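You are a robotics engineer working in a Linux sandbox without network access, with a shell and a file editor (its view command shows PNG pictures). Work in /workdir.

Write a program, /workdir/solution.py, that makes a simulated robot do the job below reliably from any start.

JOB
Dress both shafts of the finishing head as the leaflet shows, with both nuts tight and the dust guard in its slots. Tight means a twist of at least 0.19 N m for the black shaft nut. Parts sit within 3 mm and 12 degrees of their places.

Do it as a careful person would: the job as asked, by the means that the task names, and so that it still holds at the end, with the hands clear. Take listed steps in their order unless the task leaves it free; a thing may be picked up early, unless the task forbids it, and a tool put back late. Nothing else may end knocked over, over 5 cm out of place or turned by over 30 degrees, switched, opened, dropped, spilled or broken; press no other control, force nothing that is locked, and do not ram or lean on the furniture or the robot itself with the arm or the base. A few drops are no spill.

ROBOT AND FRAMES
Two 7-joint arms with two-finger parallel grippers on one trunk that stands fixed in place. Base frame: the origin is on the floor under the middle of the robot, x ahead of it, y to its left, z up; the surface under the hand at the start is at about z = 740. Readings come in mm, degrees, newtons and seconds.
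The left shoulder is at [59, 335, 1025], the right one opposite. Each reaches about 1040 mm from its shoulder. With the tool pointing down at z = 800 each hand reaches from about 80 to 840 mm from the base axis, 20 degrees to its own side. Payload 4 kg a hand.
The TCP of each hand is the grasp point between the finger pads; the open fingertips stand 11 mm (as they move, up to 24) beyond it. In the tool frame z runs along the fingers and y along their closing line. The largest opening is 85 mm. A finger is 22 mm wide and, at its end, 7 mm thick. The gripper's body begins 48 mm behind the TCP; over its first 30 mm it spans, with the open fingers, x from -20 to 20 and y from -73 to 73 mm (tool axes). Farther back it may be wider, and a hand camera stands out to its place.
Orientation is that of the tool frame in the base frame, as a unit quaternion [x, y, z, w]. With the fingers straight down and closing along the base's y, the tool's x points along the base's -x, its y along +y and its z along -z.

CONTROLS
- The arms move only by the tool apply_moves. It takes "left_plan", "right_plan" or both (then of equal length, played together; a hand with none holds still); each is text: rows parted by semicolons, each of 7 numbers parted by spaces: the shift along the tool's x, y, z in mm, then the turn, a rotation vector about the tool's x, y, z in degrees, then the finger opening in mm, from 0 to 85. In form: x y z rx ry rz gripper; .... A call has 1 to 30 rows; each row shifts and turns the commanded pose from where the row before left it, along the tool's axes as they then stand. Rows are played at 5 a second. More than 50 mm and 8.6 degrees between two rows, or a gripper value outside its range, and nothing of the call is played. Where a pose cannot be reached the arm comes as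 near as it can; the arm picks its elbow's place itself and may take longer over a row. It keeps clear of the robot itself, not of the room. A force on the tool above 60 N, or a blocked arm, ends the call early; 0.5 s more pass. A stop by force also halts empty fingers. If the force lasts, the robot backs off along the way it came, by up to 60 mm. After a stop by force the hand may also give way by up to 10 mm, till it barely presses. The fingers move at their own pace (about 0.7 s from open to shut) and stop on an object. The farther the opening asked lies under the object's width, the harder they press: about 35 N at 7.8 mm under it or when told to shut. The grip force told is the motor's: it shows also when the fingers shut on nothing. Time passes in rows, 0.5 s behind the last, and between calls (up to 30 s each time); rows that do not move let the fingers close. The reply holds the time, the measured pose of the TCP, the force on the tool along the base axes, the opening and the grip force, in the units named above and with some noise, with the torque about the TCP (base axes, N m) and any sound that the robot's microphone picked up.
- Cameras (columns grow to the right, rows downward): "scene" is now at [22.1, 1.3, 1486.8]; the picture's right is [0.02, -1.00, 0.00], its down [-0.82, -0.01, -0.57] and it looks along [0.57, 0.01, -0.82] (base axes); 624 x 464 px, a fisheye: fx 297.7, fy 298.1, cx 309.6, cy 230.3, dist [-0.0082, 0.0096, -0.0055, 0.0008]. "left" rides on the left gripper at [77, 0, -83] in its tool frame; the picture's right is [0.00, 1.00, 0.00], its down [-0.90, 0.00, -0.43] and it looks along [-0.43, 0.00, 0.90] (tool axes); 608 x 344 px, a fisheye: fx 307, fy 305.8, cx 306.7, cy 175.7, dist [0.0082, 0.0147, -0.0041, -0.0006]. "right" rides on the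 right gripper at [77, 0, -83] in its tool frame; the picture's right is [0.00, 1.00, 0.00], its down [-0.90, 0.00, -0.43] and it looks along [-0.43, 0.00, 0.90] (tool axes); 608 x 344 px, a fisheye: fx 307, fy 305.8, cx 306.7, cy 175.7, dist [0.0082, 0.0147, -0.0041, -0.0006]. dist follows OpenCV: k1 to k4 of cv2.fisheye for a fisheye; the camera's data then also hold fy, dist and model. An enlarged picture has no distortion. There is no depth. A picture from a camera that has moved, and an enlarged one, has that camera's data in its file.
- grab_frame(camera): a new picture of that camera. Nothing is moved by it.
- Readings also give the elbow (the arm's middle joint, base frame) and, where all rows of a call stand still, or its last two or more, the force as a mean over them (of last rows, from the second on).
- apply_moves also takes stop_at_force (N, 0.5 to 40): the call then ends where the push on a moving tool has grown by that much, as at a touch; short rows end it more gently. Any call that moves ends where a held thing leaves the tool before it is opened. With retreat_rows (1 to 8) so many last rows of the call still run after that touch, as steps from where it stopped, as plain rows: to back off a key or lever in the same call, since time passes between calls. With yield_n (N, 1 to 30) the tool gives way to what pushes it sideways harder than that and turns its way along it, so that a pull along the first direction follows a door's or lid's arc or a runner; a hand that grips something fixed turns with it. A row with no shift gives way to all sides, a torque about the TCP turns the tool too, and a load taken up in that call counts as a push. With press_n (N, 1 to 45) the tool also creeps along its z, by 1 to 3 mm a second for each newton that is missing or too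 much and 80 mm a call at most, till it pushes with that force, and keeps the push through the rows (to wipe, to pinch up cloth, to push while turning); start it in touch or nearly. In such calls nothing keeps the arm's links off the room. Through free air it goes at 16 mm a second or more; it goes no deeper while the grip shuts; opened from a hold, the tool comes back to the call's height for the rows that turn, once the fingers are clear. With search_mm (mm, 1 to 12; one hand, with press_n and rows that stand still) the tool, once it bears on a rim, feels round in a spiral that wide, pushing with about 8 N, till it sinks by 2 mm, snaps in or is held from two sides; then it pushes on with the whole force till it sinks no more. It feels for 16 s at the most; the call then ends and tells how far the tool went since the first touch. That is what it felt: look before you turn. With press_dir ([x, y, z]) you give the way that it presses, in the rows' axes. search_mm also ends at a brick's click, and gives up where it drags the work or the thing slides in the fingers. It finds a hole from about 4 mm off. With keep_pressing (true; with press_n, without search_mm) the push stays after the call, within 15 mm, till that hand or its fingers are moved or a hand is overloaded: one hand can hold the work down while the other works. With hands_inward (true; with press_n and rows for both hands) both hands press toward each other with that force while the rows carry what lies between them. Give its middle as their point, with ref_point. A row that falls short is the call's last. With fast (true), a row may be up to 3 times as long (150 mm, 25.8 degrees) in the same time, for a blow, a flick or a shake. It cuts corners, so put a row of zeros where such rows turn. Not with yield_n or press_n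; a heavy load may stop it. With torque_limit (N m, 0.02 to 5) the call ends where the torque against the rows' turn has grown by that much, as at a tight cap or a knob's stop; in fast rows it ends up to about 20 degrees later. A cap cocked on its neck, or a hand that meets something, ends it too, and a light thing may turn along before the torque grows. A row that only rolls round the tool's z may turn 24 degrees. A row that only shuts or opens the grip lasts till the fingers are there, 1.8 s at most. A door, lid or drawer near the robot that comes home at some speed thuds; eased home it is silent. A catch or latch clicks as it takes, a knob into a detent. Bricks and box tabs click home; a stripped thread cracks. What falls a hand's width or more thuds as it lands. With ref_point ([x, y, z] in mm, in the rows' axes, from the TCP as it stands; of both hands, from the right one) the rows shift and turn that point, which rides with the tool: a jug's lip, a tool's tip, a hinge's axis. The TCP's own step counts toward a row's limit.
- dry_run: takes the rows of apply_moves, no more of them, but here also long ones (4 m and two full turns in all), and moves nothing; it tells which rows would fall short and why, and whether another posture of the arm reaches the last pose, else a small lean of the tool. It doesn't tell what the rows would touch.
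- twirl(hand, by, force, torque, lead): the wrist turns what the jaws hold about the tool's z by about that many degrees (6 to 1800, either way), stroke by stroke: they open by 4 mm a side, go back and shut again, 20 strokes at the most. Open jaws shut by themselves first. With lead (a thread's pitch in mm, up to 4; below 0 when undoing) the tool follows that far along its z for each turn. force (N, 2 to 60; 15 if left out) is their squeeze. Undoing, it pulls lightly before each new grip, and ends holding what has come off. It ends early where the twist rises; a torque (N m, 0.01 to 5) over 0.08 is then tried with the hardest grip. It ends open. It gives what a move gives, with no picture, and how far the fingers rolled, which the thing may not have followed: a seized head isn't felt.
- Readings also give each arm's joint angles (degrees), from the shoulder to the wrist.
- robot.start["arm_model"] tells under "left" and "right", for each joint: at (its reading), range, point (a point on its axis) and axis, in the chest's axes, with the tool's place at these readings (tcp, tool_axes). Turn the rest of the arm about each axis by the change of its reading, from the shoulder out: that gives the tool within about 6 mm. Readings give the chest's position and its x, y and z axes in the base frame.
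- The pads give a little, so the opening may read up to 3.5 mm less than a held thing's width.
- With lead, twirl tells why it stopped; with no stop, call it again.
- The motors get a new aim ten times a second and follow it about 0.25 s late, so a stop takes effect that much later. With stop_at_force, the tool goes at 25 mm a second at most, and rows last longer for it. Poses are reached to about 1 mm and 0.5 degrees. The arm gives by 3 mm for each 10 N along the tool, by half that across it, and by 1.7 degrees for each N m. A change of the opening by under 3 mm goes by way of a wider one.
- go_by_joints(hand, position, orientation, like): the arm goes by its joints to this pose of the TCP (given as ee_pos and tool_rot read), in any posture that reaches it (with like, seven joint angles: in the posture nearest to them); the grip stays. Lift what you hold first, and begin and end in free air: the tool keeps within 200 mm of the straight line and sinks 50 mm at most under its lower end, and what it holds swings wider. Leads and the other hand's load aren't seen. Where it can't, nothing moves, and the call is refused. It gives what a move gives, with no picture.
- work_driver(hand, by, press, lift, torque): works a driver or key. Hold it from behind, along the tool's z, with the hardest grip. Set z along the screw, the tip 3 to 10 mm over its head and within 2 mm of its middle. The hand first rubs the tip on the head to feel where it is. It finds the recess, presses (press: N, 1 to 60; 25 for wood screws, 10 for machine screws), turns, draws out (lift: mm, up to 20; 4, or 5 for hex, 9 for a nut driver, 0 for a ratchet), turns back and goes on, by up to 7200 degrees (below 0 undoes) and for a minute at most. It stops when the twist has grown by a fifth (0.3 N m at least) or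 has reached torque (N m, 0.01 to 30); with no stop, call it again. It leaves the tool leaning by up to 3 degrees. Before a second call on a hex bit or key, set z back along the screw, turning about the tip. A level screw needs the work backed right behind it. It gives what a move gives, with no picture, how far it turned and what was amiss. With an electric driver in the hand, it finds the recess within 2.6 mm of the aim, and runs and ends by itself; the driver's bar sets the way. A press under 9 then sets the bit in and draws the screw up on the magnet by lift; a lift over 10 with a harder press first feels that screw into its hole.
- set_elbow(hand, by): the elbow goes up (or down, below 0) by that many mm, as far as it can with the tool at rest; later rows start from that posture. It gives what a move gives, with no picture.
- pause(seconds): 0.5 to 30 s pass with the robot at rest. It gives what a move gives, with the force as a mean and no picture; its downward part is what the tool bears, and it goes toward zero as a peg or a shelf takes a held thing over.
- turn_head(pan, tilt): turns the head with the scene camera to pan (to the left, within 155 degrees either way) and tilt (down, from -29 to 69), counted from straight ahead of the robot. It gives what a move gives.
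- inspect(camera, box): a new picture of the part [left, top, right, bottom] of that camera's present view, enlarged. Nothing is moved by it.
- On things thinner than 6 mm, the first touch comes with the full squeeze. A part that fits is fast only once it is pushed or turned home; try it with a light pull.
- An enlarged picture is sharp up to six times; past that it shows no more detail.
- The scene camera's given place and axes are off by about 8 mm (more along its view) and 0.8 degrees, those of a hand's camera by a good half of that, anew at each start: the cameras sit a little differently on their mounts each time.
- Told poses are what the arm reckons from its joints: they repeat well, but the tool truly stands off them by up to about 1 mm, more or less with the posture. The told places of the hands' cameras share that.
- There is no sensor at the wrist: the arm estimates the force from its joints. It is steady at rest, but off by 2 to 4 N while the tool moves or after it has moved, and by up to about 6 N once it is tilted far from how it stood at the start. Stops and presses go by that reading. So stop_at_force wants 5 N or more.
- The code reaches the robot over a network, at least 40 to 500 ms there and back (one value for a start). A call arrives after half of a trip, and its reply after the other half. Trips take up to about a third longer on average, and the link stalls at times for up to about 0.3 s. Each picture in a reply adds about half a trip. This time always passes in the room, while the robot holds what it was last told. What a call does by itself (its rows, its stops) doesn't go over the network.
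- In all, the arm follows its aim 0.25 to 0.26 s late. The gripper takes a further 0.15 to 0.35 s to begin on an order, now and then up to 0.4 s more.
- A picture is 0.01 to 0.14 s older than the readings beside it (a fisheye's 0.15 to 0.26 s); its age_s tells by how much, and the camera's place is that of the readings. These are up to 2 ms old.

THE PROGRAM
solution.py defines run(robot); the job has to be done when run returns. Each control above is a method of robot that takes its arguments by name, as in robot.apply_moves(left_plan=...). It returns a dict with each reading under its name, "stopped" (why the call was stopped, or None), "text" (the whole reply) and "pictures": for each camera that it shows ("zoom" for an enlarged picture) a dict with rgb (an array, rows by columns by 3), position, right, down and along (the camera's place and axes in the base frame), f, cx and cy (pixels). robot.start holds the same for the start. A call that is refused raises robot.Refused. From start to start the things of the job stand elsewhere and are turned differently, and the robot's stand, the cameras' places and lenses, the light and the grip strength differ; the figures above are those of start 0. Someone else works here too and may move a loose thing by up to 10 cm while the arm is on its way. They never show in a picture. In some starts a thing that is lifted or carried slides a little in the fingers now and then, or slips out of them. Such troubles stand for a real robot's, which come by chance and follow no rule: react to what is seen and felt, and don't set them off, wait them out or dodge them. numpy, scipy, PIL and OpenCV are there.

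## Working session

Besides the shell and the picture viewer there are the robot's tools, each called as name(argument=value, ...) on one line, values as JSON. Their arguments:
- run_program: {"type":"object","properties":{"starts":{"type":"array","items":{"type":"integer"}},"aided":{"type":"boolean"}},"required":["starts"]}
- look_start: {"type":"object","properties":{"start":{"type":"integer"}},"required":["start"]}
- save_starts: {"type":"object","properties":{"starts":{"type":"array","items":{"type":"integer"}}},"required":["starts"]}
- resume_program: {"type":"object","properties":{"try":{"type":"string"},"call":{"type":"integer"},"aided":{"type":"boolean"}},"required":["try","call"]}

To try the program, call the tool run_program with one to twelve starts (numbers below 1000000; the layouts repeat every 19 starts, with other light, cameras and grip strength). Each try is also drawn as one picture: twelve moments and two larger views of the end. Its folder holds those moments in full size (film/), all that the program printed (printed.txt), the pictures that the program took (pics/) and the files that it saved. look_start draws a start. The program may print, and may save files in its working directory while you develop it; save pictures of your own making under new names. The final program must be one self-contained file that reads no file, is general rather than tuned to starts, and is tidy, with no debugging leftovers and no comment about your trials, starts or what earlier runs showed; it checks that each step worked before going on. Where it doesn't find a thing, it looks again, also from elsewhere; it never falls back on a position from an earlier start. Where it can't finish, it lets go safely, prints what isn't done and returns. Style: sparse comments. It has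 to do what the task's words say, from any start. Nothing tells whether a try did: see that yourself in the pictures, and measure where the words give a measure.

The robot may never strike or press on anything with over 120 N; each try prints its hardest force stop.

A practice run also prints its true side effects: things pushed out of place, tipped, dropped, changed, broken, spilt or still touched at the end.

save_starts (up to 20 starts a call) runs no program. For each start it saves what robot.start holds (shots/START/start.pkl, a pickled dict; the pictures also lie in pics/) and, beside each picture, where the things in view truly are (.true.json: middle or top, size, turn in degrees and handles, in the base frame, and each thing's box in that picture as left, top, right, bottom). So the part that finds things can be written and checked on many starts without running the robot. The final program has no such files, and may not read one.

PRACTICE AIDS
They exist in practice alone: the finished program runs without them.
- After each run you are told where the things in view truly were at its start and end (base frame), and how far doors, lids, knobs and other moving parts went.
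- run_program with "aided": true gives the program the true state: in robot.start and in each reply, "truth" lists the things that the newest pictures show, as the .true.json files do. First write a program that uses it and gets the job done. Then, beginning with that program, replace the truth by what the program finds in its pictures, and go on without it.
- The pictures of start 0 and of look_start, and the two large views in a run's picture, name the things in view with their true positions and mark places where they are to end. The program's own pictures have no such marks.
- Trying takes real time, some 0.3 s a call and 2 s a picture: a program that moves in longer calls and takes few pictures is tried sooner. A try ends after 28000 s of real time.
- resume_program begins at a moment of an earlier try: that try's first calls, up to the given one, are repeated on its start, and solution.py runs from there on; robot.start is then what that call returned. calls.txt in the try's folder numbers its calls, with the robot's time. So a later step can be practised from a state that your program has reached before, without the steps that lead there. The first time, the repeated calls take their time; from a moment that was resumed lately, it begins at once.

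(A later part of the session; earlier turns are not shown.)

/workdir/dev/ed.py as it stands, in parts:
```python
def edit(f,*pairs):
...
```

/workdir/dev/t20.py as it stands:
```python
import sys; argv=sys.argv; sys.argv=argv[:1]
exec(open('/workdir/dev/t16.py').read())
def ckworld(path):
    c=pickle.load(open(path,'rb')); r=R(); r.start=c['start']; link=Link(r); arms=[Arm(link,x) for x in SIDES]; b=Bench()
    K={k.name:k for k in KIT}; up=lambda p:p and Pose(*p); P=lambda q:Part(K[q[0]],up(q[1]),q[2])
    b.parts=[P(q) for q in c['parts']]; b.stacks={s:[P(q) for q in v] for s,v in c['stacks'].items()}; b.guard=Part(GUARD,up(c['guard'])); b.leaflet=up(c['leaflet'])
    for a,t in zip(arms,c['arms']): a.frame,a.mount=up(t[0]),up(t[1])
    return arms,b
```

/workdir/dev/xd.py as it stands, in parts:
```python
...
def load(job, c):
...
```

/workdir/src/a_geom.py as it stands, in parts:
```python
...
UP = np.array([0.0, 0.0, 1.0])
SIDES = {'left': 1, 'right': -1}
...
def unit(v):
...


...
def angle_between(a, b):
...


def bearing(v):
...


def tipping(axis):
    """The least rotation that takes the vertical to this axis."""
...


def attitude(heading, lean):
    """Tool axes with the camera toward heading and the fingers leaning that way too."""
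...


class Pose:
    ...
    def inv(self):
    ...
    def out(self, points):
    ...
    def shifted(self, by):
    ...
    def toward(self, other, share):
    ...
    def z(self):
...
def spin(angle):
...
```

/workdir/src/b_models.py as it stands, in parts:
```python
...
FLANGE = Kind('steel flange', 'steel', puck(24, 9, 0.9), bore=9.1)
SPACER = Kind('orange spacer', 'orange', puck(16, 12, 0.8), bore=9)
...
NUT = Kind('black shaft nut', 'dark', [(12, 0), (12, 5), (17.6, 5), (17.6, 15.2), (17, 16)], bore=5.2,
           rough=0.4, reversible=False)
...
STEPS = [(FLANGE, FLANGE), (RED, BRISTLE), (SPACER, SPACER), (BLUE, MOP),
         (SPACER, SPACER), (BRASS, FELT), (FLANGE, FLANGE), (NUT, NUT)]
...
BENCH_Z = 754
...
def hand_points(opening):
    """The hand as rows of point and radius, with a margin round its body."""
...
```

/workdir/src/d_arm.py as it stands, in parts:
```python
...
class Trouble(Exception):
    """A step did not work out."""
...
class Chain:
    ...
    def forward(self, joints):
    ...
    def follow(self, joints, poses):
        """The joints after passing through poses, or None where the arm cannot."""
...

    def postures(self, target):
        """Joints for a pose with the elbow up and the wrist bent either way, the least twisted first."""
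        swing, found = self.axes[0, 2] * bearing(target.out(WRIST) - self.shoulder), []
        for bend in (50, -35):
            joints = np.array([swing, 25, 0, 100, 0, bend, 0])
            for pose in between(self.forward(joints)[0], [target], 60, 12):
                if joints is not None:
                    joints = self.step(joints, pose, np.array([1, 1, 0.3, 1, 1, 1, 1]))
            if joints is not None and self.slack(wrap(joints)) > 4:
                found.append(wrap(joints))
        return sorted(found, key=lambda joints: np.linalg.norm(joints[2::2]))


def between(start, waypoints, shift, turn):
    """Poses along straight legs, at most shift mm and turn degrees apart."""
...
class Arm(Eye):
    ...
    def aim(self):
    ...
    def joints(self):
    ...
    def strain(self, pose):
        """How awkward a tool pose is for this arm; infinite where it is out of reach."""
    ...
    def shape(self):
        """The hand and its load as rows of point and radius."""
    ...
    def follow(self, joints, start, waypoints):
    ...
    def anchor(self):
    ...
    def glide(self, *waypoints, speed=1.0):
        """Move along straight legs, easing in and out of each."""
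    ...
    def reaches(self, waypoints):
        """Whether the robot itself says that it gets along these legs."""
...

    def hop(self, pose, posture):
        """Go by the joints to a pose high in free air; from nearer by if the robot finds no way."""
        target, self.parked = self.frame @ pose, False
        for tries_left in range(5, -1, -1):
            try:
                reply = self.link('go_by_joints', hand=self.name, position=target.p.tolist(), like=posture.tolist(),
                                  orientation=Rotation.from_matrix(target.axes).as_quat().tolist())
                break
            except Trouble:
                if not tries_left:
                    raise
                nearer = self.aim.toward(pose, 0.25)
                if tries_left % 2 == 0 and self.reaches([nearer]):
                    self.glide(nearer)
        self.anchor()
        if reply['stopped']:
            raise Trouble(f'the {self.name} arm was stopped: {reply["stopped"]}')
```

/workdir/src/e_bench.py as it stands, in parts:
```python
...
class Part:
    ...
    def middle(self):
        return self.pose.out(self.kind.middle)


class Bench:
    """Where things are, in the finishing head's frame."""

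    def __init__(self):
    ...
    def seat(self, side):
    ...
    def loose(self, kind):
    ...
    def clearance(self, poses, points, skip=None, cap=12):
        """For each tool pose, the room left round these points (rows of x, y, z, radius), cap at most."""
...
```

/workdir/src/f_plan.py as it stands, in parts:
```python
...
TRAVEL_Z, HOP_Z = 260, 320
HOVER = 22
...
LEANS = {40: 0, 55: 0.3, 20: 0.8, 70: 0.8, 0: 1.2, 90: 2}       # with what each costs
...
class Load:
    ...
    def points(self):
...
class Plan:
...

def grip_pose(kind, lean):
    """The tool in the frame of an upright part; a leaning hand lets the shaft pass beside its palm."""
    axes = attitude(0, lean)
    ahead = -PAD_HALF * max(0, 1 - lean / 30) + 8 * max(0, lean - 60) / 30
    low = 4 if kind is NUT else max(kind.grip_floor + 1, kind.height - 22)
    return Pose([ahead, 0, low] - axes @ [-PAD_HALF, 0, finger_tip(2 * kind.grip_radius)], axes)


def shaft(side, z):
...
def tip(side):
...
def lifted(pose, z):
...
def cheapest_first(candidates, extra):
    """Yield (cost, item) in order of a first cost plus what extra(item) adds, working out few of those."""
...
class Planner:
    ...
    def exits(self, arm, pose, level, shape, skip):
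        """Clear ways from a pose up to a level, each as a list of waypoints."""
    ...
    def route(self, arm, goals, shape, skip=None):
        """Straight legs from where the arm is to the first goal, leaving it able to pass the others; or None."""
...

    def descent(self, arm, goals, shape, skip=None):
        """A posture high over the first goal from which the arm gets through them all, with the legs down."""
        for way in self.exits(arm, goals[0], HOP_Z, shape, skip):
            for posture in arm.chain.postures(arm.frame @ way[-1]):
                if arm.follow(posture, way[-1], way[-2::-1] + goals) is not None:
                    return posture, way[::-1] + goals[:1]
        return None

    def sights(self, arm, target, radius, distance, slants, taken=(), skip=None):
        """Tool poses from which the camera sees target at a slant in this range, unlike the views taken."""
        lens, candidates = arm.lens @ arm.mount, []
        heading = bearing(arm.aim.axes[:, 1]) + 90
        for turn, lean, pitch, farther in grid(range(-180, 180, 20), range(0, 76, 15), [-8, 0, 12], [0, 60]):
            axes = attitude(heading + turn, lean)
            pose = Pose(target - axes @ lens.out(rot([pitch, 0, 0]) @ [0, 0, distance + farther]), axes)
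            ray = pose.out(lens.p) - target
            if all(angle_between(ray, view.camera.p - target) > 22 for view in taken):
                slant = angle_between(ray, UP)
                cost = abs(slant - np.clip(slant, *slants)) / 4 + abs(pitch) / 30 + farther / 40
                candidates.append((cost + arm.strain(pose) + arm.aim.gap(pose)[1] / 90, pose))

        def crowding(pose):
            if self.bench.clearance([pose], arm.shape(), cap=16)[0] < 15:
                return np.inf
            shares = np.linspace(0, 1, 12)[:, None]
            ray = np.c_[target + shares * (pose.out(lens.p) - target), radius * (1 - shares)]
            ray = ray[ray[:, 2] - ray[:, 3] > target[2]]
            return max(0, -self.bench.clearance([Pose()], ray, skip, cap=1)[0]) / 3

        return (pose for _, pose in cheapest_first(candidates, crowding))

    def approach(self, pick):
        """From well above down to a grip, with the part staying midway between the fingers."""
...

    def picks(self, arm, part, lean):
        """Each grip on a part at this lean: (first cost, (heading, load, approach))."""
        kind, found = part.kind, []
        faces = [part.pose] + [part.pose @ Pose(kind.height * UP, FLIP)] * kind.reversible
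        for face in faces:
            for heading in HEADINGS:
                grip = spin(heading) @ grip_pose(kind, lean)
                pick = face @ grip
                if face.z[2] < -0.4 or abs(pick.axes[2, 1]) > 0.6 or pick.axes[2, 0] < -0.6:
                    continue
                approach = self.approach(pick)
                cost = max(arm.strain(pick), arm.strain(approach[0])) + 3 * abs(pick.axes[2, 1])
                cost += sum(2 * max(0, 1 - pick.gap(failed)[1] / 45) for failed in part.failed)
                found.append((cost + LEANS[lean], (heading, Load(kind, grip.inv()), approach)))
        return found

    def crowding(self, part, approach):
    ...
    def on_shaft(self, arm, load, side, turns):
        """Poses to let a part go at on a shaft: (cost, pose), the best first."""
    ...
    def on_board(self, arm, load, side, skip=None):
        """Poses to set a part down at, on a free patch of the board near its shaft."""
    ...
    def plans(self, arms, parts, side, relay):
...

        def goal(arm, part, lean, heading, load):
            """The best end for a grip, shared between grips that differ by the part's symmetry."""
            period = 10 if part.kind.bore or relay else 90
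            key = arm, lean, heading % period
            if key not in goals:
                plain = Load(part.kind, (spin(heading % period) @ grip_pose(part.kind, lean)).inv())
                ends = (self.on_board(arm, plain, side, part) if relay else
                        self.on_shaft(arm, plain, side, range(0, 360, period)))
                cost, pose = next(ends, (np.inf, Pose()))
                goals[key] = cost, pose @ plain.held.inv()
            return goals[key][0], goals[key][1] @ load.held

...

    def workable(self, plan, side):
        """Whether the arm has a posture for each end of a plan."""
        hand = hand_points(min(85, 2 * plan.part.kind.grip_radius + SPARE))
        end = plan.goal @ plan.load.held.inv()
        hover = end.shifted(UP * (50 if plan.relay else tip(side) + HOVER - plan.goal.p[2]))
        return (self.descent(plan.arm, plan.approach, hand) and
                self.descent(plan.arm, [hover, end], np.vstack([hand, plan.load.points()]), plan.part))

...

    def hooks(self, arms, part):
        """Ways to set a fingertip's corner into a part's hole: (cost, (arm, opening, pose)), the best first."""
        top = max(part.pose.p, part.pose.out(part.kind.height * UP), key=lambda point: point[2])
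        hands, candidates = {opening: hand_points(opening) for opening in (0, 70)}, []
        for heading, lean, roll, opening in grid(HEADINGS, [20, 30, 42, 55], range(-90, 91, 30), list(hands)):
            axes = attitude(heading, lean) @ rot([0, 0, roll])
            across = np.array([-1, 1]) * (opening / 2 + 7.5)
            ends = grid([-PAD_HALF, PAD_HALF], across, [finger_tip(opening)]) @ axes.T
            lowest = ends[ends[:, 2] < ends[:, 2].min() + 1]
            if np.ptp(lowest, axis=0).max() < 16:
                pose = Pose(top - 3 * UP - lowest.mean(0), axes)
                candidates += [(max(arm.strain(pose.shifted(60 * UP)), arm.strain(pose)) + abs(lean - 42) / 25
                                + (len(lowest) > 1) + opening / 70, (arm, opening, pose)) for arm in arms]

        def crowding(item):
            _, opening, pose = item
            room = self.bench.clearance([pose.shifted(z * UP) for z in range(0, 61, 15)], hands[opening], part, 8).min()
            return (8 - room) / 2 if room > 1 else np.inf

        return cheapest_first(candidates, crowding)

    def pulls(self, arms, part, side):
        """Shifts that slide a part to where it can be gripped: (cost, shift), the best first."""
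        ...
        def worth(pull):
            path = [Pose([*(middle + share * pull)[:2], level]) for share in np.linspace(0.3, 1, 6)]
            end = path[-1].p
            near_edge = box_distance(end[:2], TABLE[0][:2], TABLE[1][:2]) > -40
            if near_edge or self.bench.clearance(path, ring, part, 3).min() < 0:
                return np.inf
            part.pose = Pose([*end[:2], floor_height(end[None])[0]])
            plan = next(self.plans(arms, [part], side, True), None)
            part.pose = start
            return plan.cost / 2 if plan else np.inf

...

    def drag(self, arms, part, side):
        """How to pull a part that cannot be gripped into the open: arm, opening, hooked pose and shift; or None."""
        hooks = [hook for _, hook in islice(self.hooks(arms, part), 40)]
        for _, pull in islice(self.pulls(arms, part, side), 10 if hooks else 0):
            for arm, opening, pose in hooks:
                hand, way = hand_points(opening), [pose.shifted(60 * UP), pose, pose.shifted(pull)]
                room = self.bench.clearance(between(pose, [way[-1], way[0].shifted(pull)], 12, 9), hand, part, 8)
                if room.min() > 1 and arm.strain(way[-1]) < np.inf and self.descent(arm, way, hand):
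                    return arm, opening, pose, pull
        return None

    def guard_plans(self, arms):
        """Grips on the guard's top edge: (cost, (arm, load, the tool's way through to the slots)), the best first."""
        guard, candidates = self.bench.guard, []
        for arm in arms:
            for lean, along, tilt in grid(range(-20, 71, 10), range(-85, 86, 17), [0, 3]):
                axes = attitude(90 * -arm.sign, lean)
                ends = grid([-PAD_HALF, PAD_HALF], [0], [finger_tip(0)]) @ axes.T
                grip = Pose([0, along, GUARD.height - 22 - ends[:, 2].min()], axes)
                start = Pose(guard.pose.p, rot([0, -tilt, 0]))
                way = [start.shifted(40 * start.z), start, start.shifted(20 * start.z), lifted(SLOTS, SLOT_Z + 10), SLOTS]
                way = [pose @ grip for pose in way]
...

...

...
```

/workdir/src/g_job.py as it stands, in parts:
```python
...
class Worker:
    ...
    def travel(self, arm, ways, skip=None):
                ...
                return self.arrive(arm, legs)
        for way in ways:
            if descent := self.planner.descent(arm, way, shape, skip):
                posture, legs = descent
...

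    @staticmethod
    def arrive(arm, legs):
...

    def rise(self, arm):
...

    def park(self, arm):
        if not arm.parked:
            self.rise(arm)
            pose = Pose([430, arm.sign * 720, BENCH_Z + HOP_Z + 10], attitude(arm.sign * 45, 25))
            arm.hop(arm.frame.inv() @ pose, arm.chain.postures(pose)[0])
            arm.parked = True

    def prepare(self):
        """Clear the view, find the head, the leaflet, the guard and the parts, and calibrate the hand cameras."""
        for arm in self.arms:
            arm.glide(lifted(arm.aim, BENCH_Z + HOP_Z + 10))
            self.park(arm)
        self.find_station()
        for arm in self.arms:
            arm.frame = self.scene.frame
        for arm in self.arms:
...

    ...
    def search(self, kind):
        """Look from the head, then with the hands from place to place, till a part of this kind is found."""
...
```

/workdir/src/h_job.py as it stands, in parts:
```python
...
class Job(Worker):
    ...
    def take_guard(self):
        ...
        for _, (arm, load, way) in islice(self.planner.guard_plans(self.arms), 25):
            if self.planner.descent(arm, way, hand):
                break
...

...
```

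resume_program(try="021_start3", call=91)

```text
start 3: the program ran to its end; ended at 229 s after 19 calls; force stops 0; side effects: none; picture: runs/023_start3/film.png
truly, at the start (base frame, mm): steel flange middle [339.0, 34.0, 753.0], turned 121.0 degrees; red scouring drum middle [527.0, 301.0, 770.0], turned 55.0 degrees; orange spacer middle [417.0, 151.0, 760.0], turned 71.0 degrees; blue scouring drum middle [336.0, 296.0, 764.0], turned -49.0 degrees; orange spacer middle [512.0, -295.0, 760.0], turned 21.0 degrees; brass edge burnisher middle [509.0, 206.0, 763.0], turned -97.0 degrees; steel flange middle [339.0, 111.0, 753.0], turned -156.0 degrees; steel flange middle [503.0, 138.0, 758.0], turned -178.0 degrees; black bristle wheel middle [606.0, -326.0, 770.0], turned 1.0 degrees; orange spacer middle [460.0, -384.0, 760.0], turned 109.0 degrees; white cloth mop middle [350.0, -379.0, 768.0], turned -10.0 degrees; orange spacer middle [517.0, -418.0, 746.0], turned 110.0 degrees; green felt wheel middle [419.0, -249.0, 768.0], turned 136.0 degrees; steel flange middle [427.0, 256.0, 758.0], turned -121.0 degrees; yellow dust guard middle [622.0, -30.0, 806.0], turned -90.0 degrees; black shaft nut middle [332.0, 209.0, 748.0], turned 49.0 degrees
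truly, at the end (base frame, mm): steel flange middle [339.0, 34.0, 753.0], turned 121.0 degrees; red scouring drum middle [527.0, 301.0, 770.0], turned 55.0 degrees; orange spacer middle [417.0, 151.0, 760.0], turned 71.0 degrees; blue scouring drum middle [336.0, 296.0, 764.0], turned -49.0 degrees; orange spacer middle [512.0, -295.0, 760.0], turned 21.0 degrees; brass edge burnisher middle [509.0, 206.0, 763.0], turned -97.0 degrees; steel flange middle [339.0, 111.0, 753.0], turned -156.0 degrees; steel flange middle [503.0, 138.0, 758.0], turned -178.0 degrees; black bristle wheel middle [606.0, -326.0, 770.0], turned 1.0 degrees; orange spacer middle [460.0, -384.0, 760.0], turned 109.0 degrees; white cloth mop middle [350.0, -379.0, 768.0], turned -10.0 degrees; orange spacer middle [517.0, -418.0, 746.0], turned 110.0 degrees; green felt wheel middle [419.0, -249.0, 768.0], turned 136.0 degrees; steel flange middle [614.0, -159.0, 758.0], turned 179.0 degrees; yellow dust guard middle [627.0, -22.0, 806.0], turned -90.0 degrees; black shaft nut middle [332.0, 209.0, 748.0], turned 49.0 degrees
89.95434600208192
tilt 10 ok [ 426.  186. 1074.] [ 33.  26.  -9.  86. -43.  46.  74.] 48.1 None 1
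  back ok [ 427.  246. 1074.] [ 30.  31. -17.  86. -55.  36.  86.] 48.1 None 1
tilt 20 ok [ 426.  187. 1074.] [ 43.  27.   0.  76. -30.  56.  60.] 48.1 None 2
  back ok [ 426.  246. 1074.] [ 28.  31. -21.  87. -53.  34.  85.] 48.1 None 2
tilt 30 ok [ 427.  186. 1074.] [ 49.  31.   5.  64. -22.  68.  50.] 48.1 None 3
  back ok [ 427.  246. 1073.] [ 28.  31. -21.  87. -53.  34.  85.] 48.1 None 2
tilt 45 ok [ 427.  186. 1073.] [49. 42. -8. 42. -1. 89. 36.] 48.1 None 4
  back ok [ 427.  246. 1074.] [ 28.  31. -22.  86. -52.  34.  85.] 48.1 None 4
park ok [ 431. -720. 1084.] [-44.  14.   4.  89.  -2.  52.   3.] 48.1 None 6
  back ok [ 537.   89. 1072.] [ 15.  24. -17.  92. -45.  35.  73.] 38.0 stopped (right hand): the held thing left the tool; the commanded pose is now the measured one 4
park nolike ok [ 430. -720. 1084.] [-20.  15.  35.  90. -15.  54.  15.] 38.0 None 4
  back ok [ 426.  246. 1074.] [ 28.  31. -21.  86. -52.  34.  84.] 38.4 None 5
park level ok [ 430. -720. 1084.] [ 78. -66.  59. 123. 105.  84. -74.] 38.0 None 9
  back ok [ 426.  246. 1074.] [ 27.  32. -22.  86. -51.  34.  84.] 38.0 None 9
mid level ok [ 560. -100. 1084.] [-19.   9. -44. 118. -35.   1.  43.] 38.0 None 3
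  back ok [ 426.  247. 1074.] [ 28.  31. -21.  86. -52.  34.  84.] 38.0 None 3
mid level flip ok [ 560. -100. 1084.] [-23.  10. -48. 119.  -3.  -0.  12.] 38.4 None 5
  back ok [ 426.  246. 1074.] [ 28.  31. -22.  86. -52.  34.  84.] 38.0 None 5
```

```bash
cd /workdir; cat > /tmp/t.py <<'E'
exec(open('/workdir/dev/t20.py').read())
import re
np.set_printoptions(precision=0,suppress=True,linewidth=200)
def stats(ch,a,b):
    a,b=np.array(a,float),np.array(b,float); T=[ch.forward(a+s*(b-a))[0] for s in np.linspace(0,1,41)]
    P=np.array([t.p for t in T]); d=P[-1]-P[0]; s=np.clip((P-P[0])@d/max(d@d,1e-6),0,1); dev=np.linalg.norm(P-P[0]-s[:,None]*d,axis=1).max()
    up=T[0].axes.T@UP; tilt=max(angle_between(t.axes@up,UP) for t in T)
    return 'sink %3.0f dev %3.0f tilt %3.0f endtilt %3.0f len %4.0f'%(min(P[0,2],P[-1,2])-P[:,2].min(),dev,tilt,angle_between(T[-1].axes@up,UP),np.linalg.norm(d))
arms,b=ckworld('/workdir/runs/021_start3/ck0071.pkl'); ch=arms[1].chain
park=[-46,14,2,89,-2,53,4]
for j in ([29,31,-20,87,-54,35,85],[10,20,-25,106,-65,36,100],[8,19,-25,107,-65,39,102]): print(j,stats(ch,j,park))
print('back',stats(ch,park,[29,31,-20,87,-54,35,85]))
print('B',stats(ch,[-15,74,-69,142,34,-78,57],[2,56,-20,89,101,-102,-41]))
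for f in ['020_start7','020_start17','021_start3','021_start4','021_start0','018_start7','018_start3']:
    last={}
    for l in open('/workdir/runs/%s/log.txt'%f):
        m=re.search(r'\[\d+ (\d+)s.* (apply_moves|go_by_joints|twirl) ([lr]) .* j \[([^\]]*)\]',l)
        if m:
            j=list(map(int,m[4].split())); t=int(m[1])
            if m[2]=='go_by_joints':
                s=stats(arms[m[3]=='r'].chain,last[m[3]],j)
                if int(s.split()[1])>20 or int(s.split()[3])>170: print(f,m[3],last[m[3]],j,s,t-tl,'s')
            last[m[3]]=j; tl=t
E
python3 /tmp/t.py; tail -12 runs/021_start3/log.txt | cut -c1-200
```

```text
[29, 31, -20, 87, -54, 35, 85] sink  15 dev 235 tilt  31 endtilt  31 len  967
[10, 20, -25, 106, -65, 36, 100] sink  17 dev 178 tilt  31 endtilt  31 len  830
[8, 19, -25, 107, -65, 39, 102] sink  21 dev 173 tilt  31 endtilt  31 len  818
back sink  15 dev 235 tilt  31 endtilt  31 len  967
B sink   0 dev  67 tilt  21 endtilt   1 len   11
020_start7 l [-11, 29, -50, 71, 22, 89, 145] [-45, 14, 3, 89, -2, 52, 3] sink  22 dev  83 tilt  26 endtilt  26 len  541 8 s
020_start7 r [-18, 29, -56, 74, 24, 89, 145] [-46, 14, 2, 89, -2, 52, 3] sink  28 dev  77 tilt  25 endtilt  25 len  512 8 s
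020_start7 l [-22, 20, -74, 98, 27, 58, -23] [14, 26, -6, 83, -38, 53, 75] sink  25 dev  33 tilt  20 endtilt  20 len  154 5 s
020_start7 l [-12, 26, -71, 114, -80, -32, 88] [-46, 14, 2, 89, -2, 52, 3] sink   1 dev 216 tilt  30 endtilt  30 len  760 5 s
020_start7 r [-32, 18, -79, 101, 26, 57, -22] [11, 23, -6, 87, -39, 52, 75] sink  24 dev  35 tilt  20 endtilt  20 len  153 5 s
020_start7 l [-8, 26, 12, 117, 95, -81, -38] [-47, 14, 1, 89, -2, 52, 3] sink   0 dev 247 tilt  50 endtilt  50 len  573 8 s
020_start7 r [-12, 36, -86, 94, -131, -57, 154] [21, 14, -6, 112, 104, -34, -77] sink   0 dev 292 tilt  72 endtilt  24 len   27 13 s
020_start7 r [-11, 20, 20, 108, 114, -83, -51] [-48, 14, -1, 89, -1, 52, 2] sink   0 dev 263 tilt  35 endtilt  35 len  476 9 s
020_start7 l [-22, 27, -63, 95, 20, 34, 8] [-20, 18, -4, 110, 113, -69, -57] sink   0 dev 189 tilt  36 endtilt  21 len  157 7 s
020_start7 l [-20, 18, -4, 110, 114, -68, -57] [-46, 14, 1, 89, -2, 52, 3] sink   0 dev 257 tilt  34 endtilt  34 len  534 6 s
020_start7 r [84, 17, 29, 136, -47, -48, 16] [-8, 10, 2, 90, 0, 80, 10] sink  65 dev 107 tilt  75 endtilt  75 len  396 8 s
020_start7 l [32, 49, -63, 47, 47, 87, -14] [33, 38, -7, 61, -35, 68, 76] sink  37 dev  59 tilt  25 endtilt  25 len   13 6 s
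020_start7 l [-23, 32, -56, 105, -55, 22, 98] [-45, 14, 3, 89, -2, 52, 4] sink  46 dev 155 tilt  35 endtilt  35 len  759 5 s
020_start17 l [-6, 30, -57, 81, 32, 64, -22] [14, 39, -6, 60, -32, 58, 64] sink  23 dev  30 tilt  21 endtilt  21 len  161 5 s
020_start17 l [7, 28, -41, 98, -94, -21, 102] [-47, 14, 0, 89, -2, 52, 3] sink   0 dev 201 tilt  30 endtilt  30 len  789 6 s
020_start17 r [-16, 26, -59, 87, 30, 61, -20] [9, 34, -5, 69, -35, 56, 68] sink  24 dev  32 tilt  20 endtilt  20 len  154 5 s
020_start17 r [25, 48, -46, 46, -118, -90, 101] [-47, 14, 0, 89, -1, 52, 3] sink   0 dev 425 tilt  62 endtilt   5 len  748 8 s
020_start17 l [0, 13, 8, 118, 94, -48, -60] [-48, 14, -1, 89, -1, 52, 3] sink   0 dev 205 tilt  35 endtilt  35 len  572 7 s
020_start17 r [-62, 79, -101, 109, 49, 24, 28] [-49, 14, -2, 89, 0, 52, 2] sink 213 dev 221 tilt  61 endtilt  50 len  545 6 s
020_start17 l [-59, 43, -85, 116, 28, 9, 20] [-48, 14, -1, 89, -1, 52, 2] sink 110 dev 147 tilt  36 endtilt  35 len  577 4 s
020_start17 r [-24, 24, -12, 122, 79, -58, -34] [-47, 14, 0, 89, -1, 52, 3] sink   2 dev 188 tilt  49 endtilt  49 len  554 6 s
020_start17 l [95, 26, 72, 118, 1, -4, -29] [-45, 14, 3, 89, -2, 52, 4] sink  54 dev 146 tilt  36 endtilt  36 len  687 8 s
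020_start17 r [-34, 30, -90, 101, 44, 53, -27] [-47, 14, 0, 89, -1, 53, 3] sink  61 dev 117 tilt  13 endtilt   6 len  640 5 s
020_start17 l [-49, 51, -77, 120, 26, -15, 29] [-48, 14, -1, 89, -1, 52, 3] sink 141 dev 184 tilt  50 endtilt  50 len  634 5 s
020_start17 r [70, 29, 50, 124, 16, -42, -32] [-46, 14, 2, 89, -2, 52, 3] sink  37 dev 190 tilt  49 endtilt  49 len  748 6 s
021_start3 l [-29, 20, -86, 103, 30, 58, -28] [16, 22, -6, 90, -40, 51, 78] sink  34 dev  44 tilt  20 endtilt  20 len  152 6 s
021_start3 l [62, 7, 19, 120, -54, -3, 50] [-46, 14, 2, 89, -2, 52, 4] sink   0 dev 180 tilt  30 endtilt  30 len  770 6 s
021_start3 r [-31, 51, -94, 94, 44, 51, 11] [6, 27, -8, 76, -27, 81, 101] sink  97 dev  99 tilt  22 endtilt  10 len   60 6 s
021_start3 r [48, 2, 6, 126, -65, -7, 60] [-46, 14, 2, 89, -3, 52, 4] sink   0 dev 173 tilt  30 endtilt  30 len  712 5 s
021_start3 r [37, 59, -88, 39, -111, -98, 176] [34, 30, -11, 87, -60, 39, 90] sink   0 dev 226 tilt  62 endtilt  41 len   10 8 s
021_start4 r [-26, 32, -68, 76, 29, 91, 142] [-49, 14, -2, 89, -1, 52, 2] sink  36 dev  75 tilt  25 endtilt  25 len  490 8 s
021_start4 l [-6, 30, -56, 79, 32, 65, -21] [13, 40, -6, 58, -32, 60, 64] sink  26 dev  30 tilt  20 endtilt  20 len  155 5 s
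021_start4 l [8, 27, -37, 98, -96, -19, 103] [-46, 14, 2, 89, -2, 52, 3] sink   0 dev 198 tilt  30 endtilt  30 len  785 6 s
021_start4 r [-14, 27, -58, 83, 30, 63, -20] [10, 36, -4, 65, -34, 58, 66] sink  23 dev  32 tilt  19 endtilt  19 len  150 6 s
021_start4 r [-5, 28, -51, 102, -87, -25, 97] [-47, 14, 1, 89, -2, 52, 3] sink   0 dev 185 tilt  31 endtilt  31 len  742 5 s
021_start4 r [-48, 39, -45, 107, 107, -47, -48] [-49, 14, -2, 89, 0, 52, 2] sink  10 dev 220 tilt  50 endtilt  50 len  553 6 s
021_start0 r [-33, 36, -67, 69, 33, 94, 154] [-48, 14, -2, 89, 0, 52, 2] sink  33 dev  54 tilt  25 endtilt  25 len  406 9 s
021_start0 l [-4, 30, -64, 80, 36, 68, -25] [19, 37, -5, 61, -33, 60, 64] sink  34 dev  39 tilt  20 endtilt  20 len  154 5 s
021_start0 l [11, 27, -42, 100, -93, -20, 100] [-46, 14, 2, 89, -2, 52, 4] sink   0 dev 221 tilt  30 endtilt  30 len  831 6 s
021_start0 r [-25, 28, -74, 114, -80, -33, 90] [-46, 14, 2, 89, -2, 52, 4] sink   1 dev 181 tilt  30 endtilt  30 len  677 6 s
021_start0 r [15, 53, 72, 37, 125, -95, -175] [14, 53, 7, 33, 36, 87, -20] sink   0 dev 380 tilt  85 endtilt  37 len   23 14 s
018_start7 l [-11, 29, -50, 71, 22, 89, 145] [-46, 14, 2, 89, -2, 52, 3] sink  22 dev  83 tilt  26 endtilt  26 len  542 8 s
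018_start7 r [-18, 29, -56, 74, 24, 89, 145] [-46, 14, 2, 89, -2, 52, 3] sink  28 dev  77 tilt  25 endtilt  25 len  512 8 s
018_start7 l [-23, 20, -74, 98, 27, 58, -23] [14, 26, -7, 84, -38, 52, 74] sink  24 dev  35 tilt  20 endtilt  20 len  152 6 s
018_start7 l [1, 17, -48, 114, -83, -18, 85] [-46, 14, 2, 89, -2, 53, 4] sink   0 dev 198 tilt  31 endtilt  31 len  755 5 s
018_start7 r [-23, 38, -65, 86, 10, 44, 39] [7, 33, -7, 65, -26, 84, 97] sink  40 dev  44 tilt  12 endtilt  11 len   56 4 s
018_start7 r [47, 29, -3, 70, -149, -71, 104] [-46, 14, 1, 89, -2, 52, 3] sink   0 dev 404 tilt  54 endtilt   5 len  735 11 s
018_start3 l [-29, 21, -88, 103, 32, 59, -29] [17, 22, -5, 90, -40, 51, 78] sink  37 dev  49 tilt  19 endtilt  19 len  153 6 s
018_start3 l [60, 7, 16, 121, -54, -4, 49] [-46, 14, 1, 89, -2, 52, 4] sink   0 dev 179 tilt  30 endtilt  30 len  763 6 s
018_start3 r [-32, 49, -91, 94, 40, 49, 14] [7, 27, -6, 76, -28, 81, 101] sink  94 dev  95 tilt  21 endtilt  10 len   55 5 s
018_start3 r [50, 2, 9, 126, -67, -7, 62] [-46, 14, 2, 89, -2, 53, 4] sink   0 dev 171 tilt  31 endtilt  31 len  704 5 s
[111 163s cpu19 p23] TROUBLE go_by_joints was refused: it found no way there; nothing moved
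[112 163s cpu20 p23] TROUBLE go_by_joints was refused: it found no way there; nothing moved
[113 163s cpu20 p23] TROUBLE go_by_joints was refused: it found no way there; nothing moved
[114 163s cpu20 p23]     dry every row is in reach
[115 164s cpu20 p23]     apply_moves r  [-92.5 127.6 319.6] F [-3.   0.6 -3.1] w 47.7 26.5 j [  8  19 -25 107 -65  39 102] 
[116 164s cpu20 p23] TROUBLE go_by_joints was refused: it found no way there; nothing moved
[117 164s cpu20 p23] TROUBLE go_by_joints was refused: it found no way there; nothing moved
[118 164s cpu20 p23]     dry every row is in reach
[119 165s cpu20 p23]     apply_moves r  [-99.2 117.7 319.4] F [-2.3  1.4 -3.5] w 47.7 26.7 j [  6  18 -25 108 -64  41 104] 
[120 165s cpu20 p23] TROUBLE go_by_joints was refused: it found no way there; nothing moved
[121 165s cpu20 p23] TROUBLE go_by_joints was refused: it found no way there; nothing moved
[121 165s cpu20 p23] end
```

```bash
cd /workdir; cat > /tmp/t.py <<'E'
exec(open('/workdir/dev/t20.py').read())
np.set_printoptions(precision=0,suppress=True,linewidth=200)
arms,b=ckworld('/workdir/runs/021_start3/ck0071.pkl'); arm=arms[1]; pl=Planner(b)
part=[p for p in b.loose(FLANGE) if p.middle[1]>280][0]
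plan=pl.plan(arms,[part],'left'); b.parts.remove(part); arm.load=plan.load; arm.opening=38
arm.commanded=arm.frame@plan.approach[0]; arm.link.readings['right_joint angles']=[9,69,-59,97,-66,-5,134]
grip=arm.load.held.inv()
ways=[[lifted(g,tip('left')+HOVER)@grip,g@grip] for _,g in islice(pl.on_shaft(arm,arm.load,'left',range(0,360,10)),10)]
for w in ways:
    r=pl.route(arm,w,arm.shape()); d=pl.descent(arm,w,arm.shape())
    print('heading',round(bearing(w[0].z)),r and len(r),d and (d[0],(arm.frame@d[1][0]).p,arm.chain.forward(d[0])[1][3]), arm.chain.postures(arm.frame@lifted(w[0],320)))
print(arm.chain.limits.T)
E
python3 /tmp/t.py
```

```text
heading 60 None (array([ 19.,  13.,  -5., 112., 101., -29., -78.]), array([ 509.,   29., 1074.]), array([ 153., -304., 1434.])) [array([ 19.,  13.,  -5., 112., 101., -29., -78.]), array([ 18.,  13.,  -7., 112., -79.,  28., 102.])]
heading 50 None (array([ 24.,  11.,  -7., 116.,  91., -15., -79.]), array([ 508.,   30., 1074.]), array([ 134., -303., 1438.])) [array([ 24.,  11.,  -7., 116.,  91., -15., -79.]), array([ 23.,  11.,  -8., 116., -89.,  15., 102.])]
heading 40 None (array([ 29.,  10., -10., 117.,  -7.,  -2.,   9.]), array([ 506.,   31., 1074.]), array([ 125., -300., 1440.])) [array([ 29.,  10., -10., 117.,  -7.,  -2.,   9.]), array([ 32.,  10.,  -6., 117.,  18.,  -2., -16.])]
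heading 30 None (array([ 53.,  10.,   7., 117., -88., -12.,  78.]), array([ 505.,   33., 1074.]), array([ 109., -275., 1439.])) [array([ 53.,  10.,   7., 117., -88., -12.,  78.]), array([  54.,   10.,    9.,  117.,   92.,   11., -102.])]
heading 20 None (array([ 58.,  12.,   5., 114., -99., -26.,  79.]), array([ 504.,   34., 1074.]), array([ 114., -256., 1436.])) [array([ 58.,  12.,   5., 114., -99., -26.,  79.]), array([  59.,   12.,    7.,  114.,   81.,   25., -101.])]
heading 10 None (array([  62.,   16.,    4.,  108., -106.,  -38.,   77.]), array([ 504.,   36., 1074.]), array([ 119., -229., 1429.])) [array([  64.,   16.,    6.,  108.,   73.,   38., -103.]), array([  62.,   16.,    4.,  108., -106.,  -38.,   77.])]
heading 0 None (array([  67.,   21.,    6.,  102.,   67.,   49., -105.]), array([ 504.,   38., 1074.]), array([ 122., -195., 1419.])) [array([  67.,   21.,    6.,  102.,   67.,   49., -105.]), array([  66.,   21.,    4.,  102., -113.,  -50.,   75.])]
heading 120 3 (array([ 10.,  45.,  -7.,  58., -48.,  94., 109.]), array([ 521.,   29., 1074.]), array([ 355., -283., 1321.])) [array([ 10.,  45.,  -7.,  58., -48.,  94., 109.]), array([ 12.,  45.,  -3.,  58., 130., -95., -70.])]
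heading -10 None (array([  69.,   26.,    6.,   93.,   61.,   60., -106.]), array([ 504.,   40., 1074.]), array([ 130., -161., 1404.])) [array([  69.,   26.,    6.,   93.,   61.,   60., -106.]), array([  67.,   26.,    4.,   94., -118.,  -61.,   73.])]
heading -20 None (array([  70.,   31.,    7.,   84.,   56.,   70., -107.]), array([ 504.,   42., 1074.]), array([ 140., -127., 1385.])) [array([  70.,   31.,    7.,   84.,   56.,   70., -107.]), array([  68.,   31.,    4.,   84., -123.,  -71.,   72.])]
[[-175. -126. -175.    2. -175. -117. -175.]
 [ 175.  126.  175.  145.  175.  117.  175.]]
```

```bash
cd /workdir; cat > /tmp/e.py <<'E'
exec(open('/workdir/dev/ed.py').read())
edit('d_arm.py', ('    def hop(self, pose, posture):', None), '''    def hop(self, pose, posture):
        """Go by the joints to a pose high in free air; whether the robot found a way."""
        target = self.frame @ pose
        try:
            reply = self.link('go_by_joints', hand=self.name, position=target.p.tolist(), like=posture.tolist(),
                              orientation=Rotation.from_matrix(target.axes).as_quat().tolist())
        except Trouble:
            return False
        self.parked = False
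        self.anchor()
        if reply['stopped']:
            raise Trouble(f'the {self.name} arm was stopped: {reply["stopped"]}')
        return True
''',
'''    def postures(self, target):
        """Joints for a pose with the elbow up and the wrist bent either way, the least twisted first."""
''', '''    def postures(self, target, like):
        """Joints for a pose with the elbow up and the wrist bent either way; the least twisted and nearest first."""
''',
'key=lambda joints: np.linalg.norm(joints[2::2]))', 'key=lambda joints: np.linalg.norm(joints[2::2]) + np.linalg.norm(joints - like) / 3)')
edit('f_plan.py', ('    def descent(self', '    def sights'), '''    def descents(self, arm, goals, shape, skip=None):
        """Postures high over the first goal from which the arm gets through them all, each with the legs down."""
        for way in self.exits(arm, goals[0], HOP_Z, shape, skip):
            for posture in arm.chain.postures(arm.frame @ way[-1], arm.joints):
                if arm.follow(posture, way[-1], way[-2::-1] + goals) is not None:
                    yield posture, way[::-1] + goals[:1]

''',
'''(self.descent(plan.arm, plan.approach, hand) and
                self.descent(plan.arm, [hover, end], np.vstack([hand, plan.load.points()]), plan.part))''',
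'''(any(self.descents(plan.arm, plan.approach, hand)) and
                any(self.descents(plan.arm, [hover, end], np.vstack([hand, plan.load.points()]), plan.part)))''',
'''def grip_pose(kind, lean):''', '''def grip_pose(kind, lean, sink=0):''',
'kind.height - 22)\n', 'kind.height - 22) - sink\n',
'''    def picks(self, arm, part, lean):
        """Each grip on a part at this lean: (first cost, (heading, load, approach))."""''',
'''    def picks(self, arm, part, style):
        """Each grip on a part in this style (lean, sink): (first cost, (heading, load, approach))."""''',
'grip = spin(heading) @ grip_pose(kind, lean)', 'grip = spin(heading) @ grip_pose(kind, *style)',
'(cost + LEANS[lean], (heading', '(cost + LEANS[style[0]] + style[1] / 3, (heading',
('        def goal(arm, part, lean, heading, load):', '    def workable'), '''        def goal(arm, part, style, heading, load):
            """The best end for a grip, shared between grips that differ by the part's symmetry."""
            period = 10 if part.kind.bore or relay else 90
            key = arm, style, heading % period
            if key not in goals:
                plain = Load(part.kind, (spin(heading % period) @ grip_pose(part.kind, *style)).inv())
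                ends = (self.on_board(arm, plain, side, part) if relay else
                        self.on_shaft(arm, plain, side, range(0, 360, period)))
                cost, pose = next(ends, (np.inf, Pose()))
                goals[key] = cost, pose @ plain.held.inv()
            return goals[key][0], goals[key][1] @ load.held

        def extra(item):
            arm, part, style, heading, load, approach = item
            cost = goal(arm, part, style, heading, load)[0]
            return cost + self.crowding(part, approach) if cost < np.inf else cost

        def styles(part):
            """The fingers may reach past the far face of a part that is steeply tilted."""
            if part.kind is NUT and not relay:
                return [(0, 0)]
            deep = abs(part.pose.z[2]) < 0.8 and not (relay or part.kind.hub)
            return [(lean, sink) for lean in LEANS for sink in [0] + [5] * deep]

        candidates = [(cost + len(part.failed) + (part.credit < 0.3), (arm, part, style, *pick)) for arm in arms
                      for part in parts for style in styles(part) for cost, pick in self.picks(arm, part, style)]
        for cost, (arm, part, style, heading, load, approach) in cheapest_first(candidates, extra):
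            yield Plan(cost, arm, part, load, approach, goal(arm, part, style, heading, load)[1], relay)

''',
('    def hooks(self, arms, part):', '        hands, candidates'), '''    def hooks(self, arms, part, point):
        """Ways to set a fingertip's corner at a point by a part: (cost, (arm, opening, pose)), the best first."""
''',
'pose = Pose(top - 3 * UP - lowest.mean(0), axes)', 'pose = Pose(point - lowest.mean(0), axes)',
'''            if near_edge or self.bench''', '''            rolls = part.on_edge and abs(unit(pull) @ start.z) < 0.95
            if near_edge or rolls or self.bench''',
('    def drag(self, arms, part, side):', '    def guard_plans'), '''    def drag(self, arms, part, side):
        """How to pull a part into the open by its hole, or to lay it flat: arm, opening, pose and shift; or None."""
        kind, hooks = part.kind, []
        for _, pull in islice(self.pulls(arms, part, side), 10):
            if part.on_edge:
                point = part.middle + (kind.radius - 5) * UP - (kind.height / 2 + 14) * unit(pull)
            else:
                point = part.middle + kind.height / 2 * part.pose.z * np.sign(part.pose.z[2]) - 3 * UP
            if part.on_edge or not hooks:
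                hooks = [hook for _, hook in islice(self.hooks(arms, part, point), 40)]
            for arm, opening, pose in hooks:
                hand, way = hand_points(opening), [pose.shifted(60 * UP), pose, pose.shifted(pull)]
                room = self.bench.clearance(between(pose, [way[-1], way[0].shifted(pull)], 12, 9), hand, part, 8)
                if room.min() > 1 and arm.strain(way[-1]) < np.inf and any(self.descents(arm, way, hand)):
                    return arm, opening, pose, pull
        return None

''')
edit('e_bench.py', '''        return self.pose.out(self.kind.middle)
''', '''        return self.pose.out(self.kind.middle)

    @property
    def on_edge(self):
        return abs(self.pose.z[2]) < 0.35
''')
edit('g_job.py', ('        for way in ways:\n            if descent', '    @staticmethod'), '''        for again in (False, True):
            descents = (descent for way in ways for descent in islice(self.planner.descents(arm, way, shape, skip), 2))
            for posture, legs in islice(descents, 8):
                self.park(arm) if again else self.rise(arm)
                if arm.hop(legs[0], posture):
                    return self.arrive(arm, legs[1:])
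        raise Trouble(f'the {arm.name} arm finds no clear way')

''', ('    def park(self, arm):', '    def prepare'), '''    def park(self, arm):
        """Put an arm aside; from nearer by where the robot finds no way."""
        spot = Pose([430, arm.sign * 720, BENCH_Z + HOP_Z + 10], attitude(arm.sign * 45, 25))
        pose = arm.frame.inv() @ spot
        for _ in range(5):
            if arm.parked:
                return
            self.rise(arm)
            arm.parked = any(arm.hop(pose, posture) for posture in arm.chain.postures(spot, np.zeros(7)))
            nearer = arm.aim.toward(pose, 0.25)
            if not arm.parked and arm.reaches([nearer]):
                arm.glide(nearer)
        raise Trouble(f'the {arm.name} arm finds no way aside')

''')
edit('h_job.py', 'if self.planner.descent(arm, way, hand):', 'if any(self.planner.descents(arm, way, hand)):')
E
python3 /tmp/e.py; grep -n "descent\b" src/*.py; cat > /tmp/t.py <<'E'
exec(open('/workdir/dev/t20.py').read())
np.set_printoptions(precision=1,suppress=True,linewidth=200)
arms,b=ckworld('/workdir/runs/021_start0/ck0067.pkl'); pl=Planner(b)
part=max(b.loose(SPACER),key=lambda p:p.middle[0])
for n in (2,4):
  b.stacks={s:[] for s in SIDES}
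  for step in STEPS[:n]:
    for side,k in zip(SIDES,step): b.stacks[side].append(Part(k,shaft(side,b.seat(side))))
  for x in (154,150,147):
   for side in SIDES:
    part.pose=Pose([x,-318,2],tipping(np.array([1,-.09,0])/1.004))@Pose(-SPACER.middle); t=time.time(); q=pl.plan(arms,[part],side)
    if q: print(n,x,side,'plan',q.relay,round(q.cost,1),q.approach[-1].z,q.load.held.inv().p,q.goal.p[2]-b.seat(side)); continue
    w=pl.drag(arms,part,side)
    print(n,x,side,'%.0fs'%(time.time()-t),w and (w[0].name,w[1],w[2].z,w[2].p,w[3]),flush=True)
E
time python3 /tmp/t.py
```

```text
src/g_job.py:34:            descents = (descent for way in ways for descent in islice(self.planner.descents(arm, way, shape, skip), 2))Traceback (most recent call last):
  File "/tmp/t.py", line 13, in <module>
    w=pl.drag(arms,part,side)
  File "/workdir/src/f_plan.py", line 293, in drag
    for _, pull in islice(self.pulls(arms, part, side), 10):
                   ~~~~~~^^^^^^^^^^^^^^^^^^^^^^^^^^^^^^^^^^
  File "/workdir/src/f_plan.py", line 60, in cheapest_first
    if item is not None and (cost := bound + extra(item)) < np.inf:
                                             ~~~~~^^^^^^
  File "/workdir/src/f_plan.py", line 283, in worth
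    plan = next(self.plans(arms, [part], side, True), None)
  File "/workdir/src/f_plan.py", line 229, in plans
    for part in parts for style in styles(part) for cost, pick in self.picks(arm, part, style)]
                                   ~~~~~~^^^^^^
  File "/workdir/src/f_plan.py", line 226, in styles
    return [(lean, sink) for lean in LEANS for sink in [0] + [5] * deep]
                                                             ~~~~^~~~~~
TypeError: can't multiply sequence by non-int of type 'numpy.bool'

real	0m2.352s
user	0m2.425s
sys	0m0.068s
```

```bash
cd /workdir; sed -i 's/for sink in \[0\] + \[5\] \* deep\]/for sink in ((0, 5) if deep else (0,))]/' src/f_plan.py; time python3 /tmp/t.py
```

```text
2 154 left 3s ('right', np.float64(0.0), array([ 0.6, -0.2, -0.7]), array([ 128.9, -309.9,   39.9]), array([ 37.6, -13.7,   0. ]))
2 154 right 3s ('right', np.float64(0.0), array([ 0.6, -0.2, -0.7]), array([ 128.9, -309.9,   39.9]), array([ 37.6, -13.7,   0. ]))
2 150 left plan False 4.7 [-0.  -0.1 -1. ] [-15.3   2.7  12. ] 1.5
2 150 right plan False 4.9 [-0.  -0.1 -1. ] [-15.3   2.7  12. ] 1.5
2 147 left 2s ('right', np.float64(0.0), array([ 0.6, -0.2, -0.7]), array([ 121.9, -309.9,   39.9]), array([ 37.6, -13.7,   0. ]))
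2 147 right 2s ('right', np.float64(0.0), array([ 0.6, -0.2, -0.7]), array([ 121.9, -309.9,   39.9]), array([ 37.6, -13.7,   0. ]))
4 154 left 2s ('right', np.float64(0.0), array([ 0.6, -0.2, -0.7]), array([ 128.9, -309.9,   39.9]), array([ 37.6, -13.7,   0. ]))
4 154 right 2s ('right', np.float64(0.0), array([ 0.6, -0.2, -0.7]), array([ 128.9, -309.9,   39.9]), array([ 37.6, -13.7,   0. ]))
4 150 left plan False 4.7 [-0.  -0.1 -1. ] [-15.3   2.7  12. ] 1.5
4 150 right plan False 4.9 [-0.  -0.1 -1. ] [-15.3   2.7  12. ] 1.5
4 147 left 2s ('right', np.float64(0.0), array([ 0.6, -0.2, -0.7]), array([ 121.9, -309.9,   39.9]), array([ 37.6, -13.7,   0. ]))
4 147 right 2s ('right', np.float64(0.0), array([ 0.6, -0.2, -0.7]), array([ 121.9, -309.9,   39.9]), array([ 37.6, -13.7,   0. ]))
real	0m21.639s
user	0m21.772s
sys	0m0.044s
```

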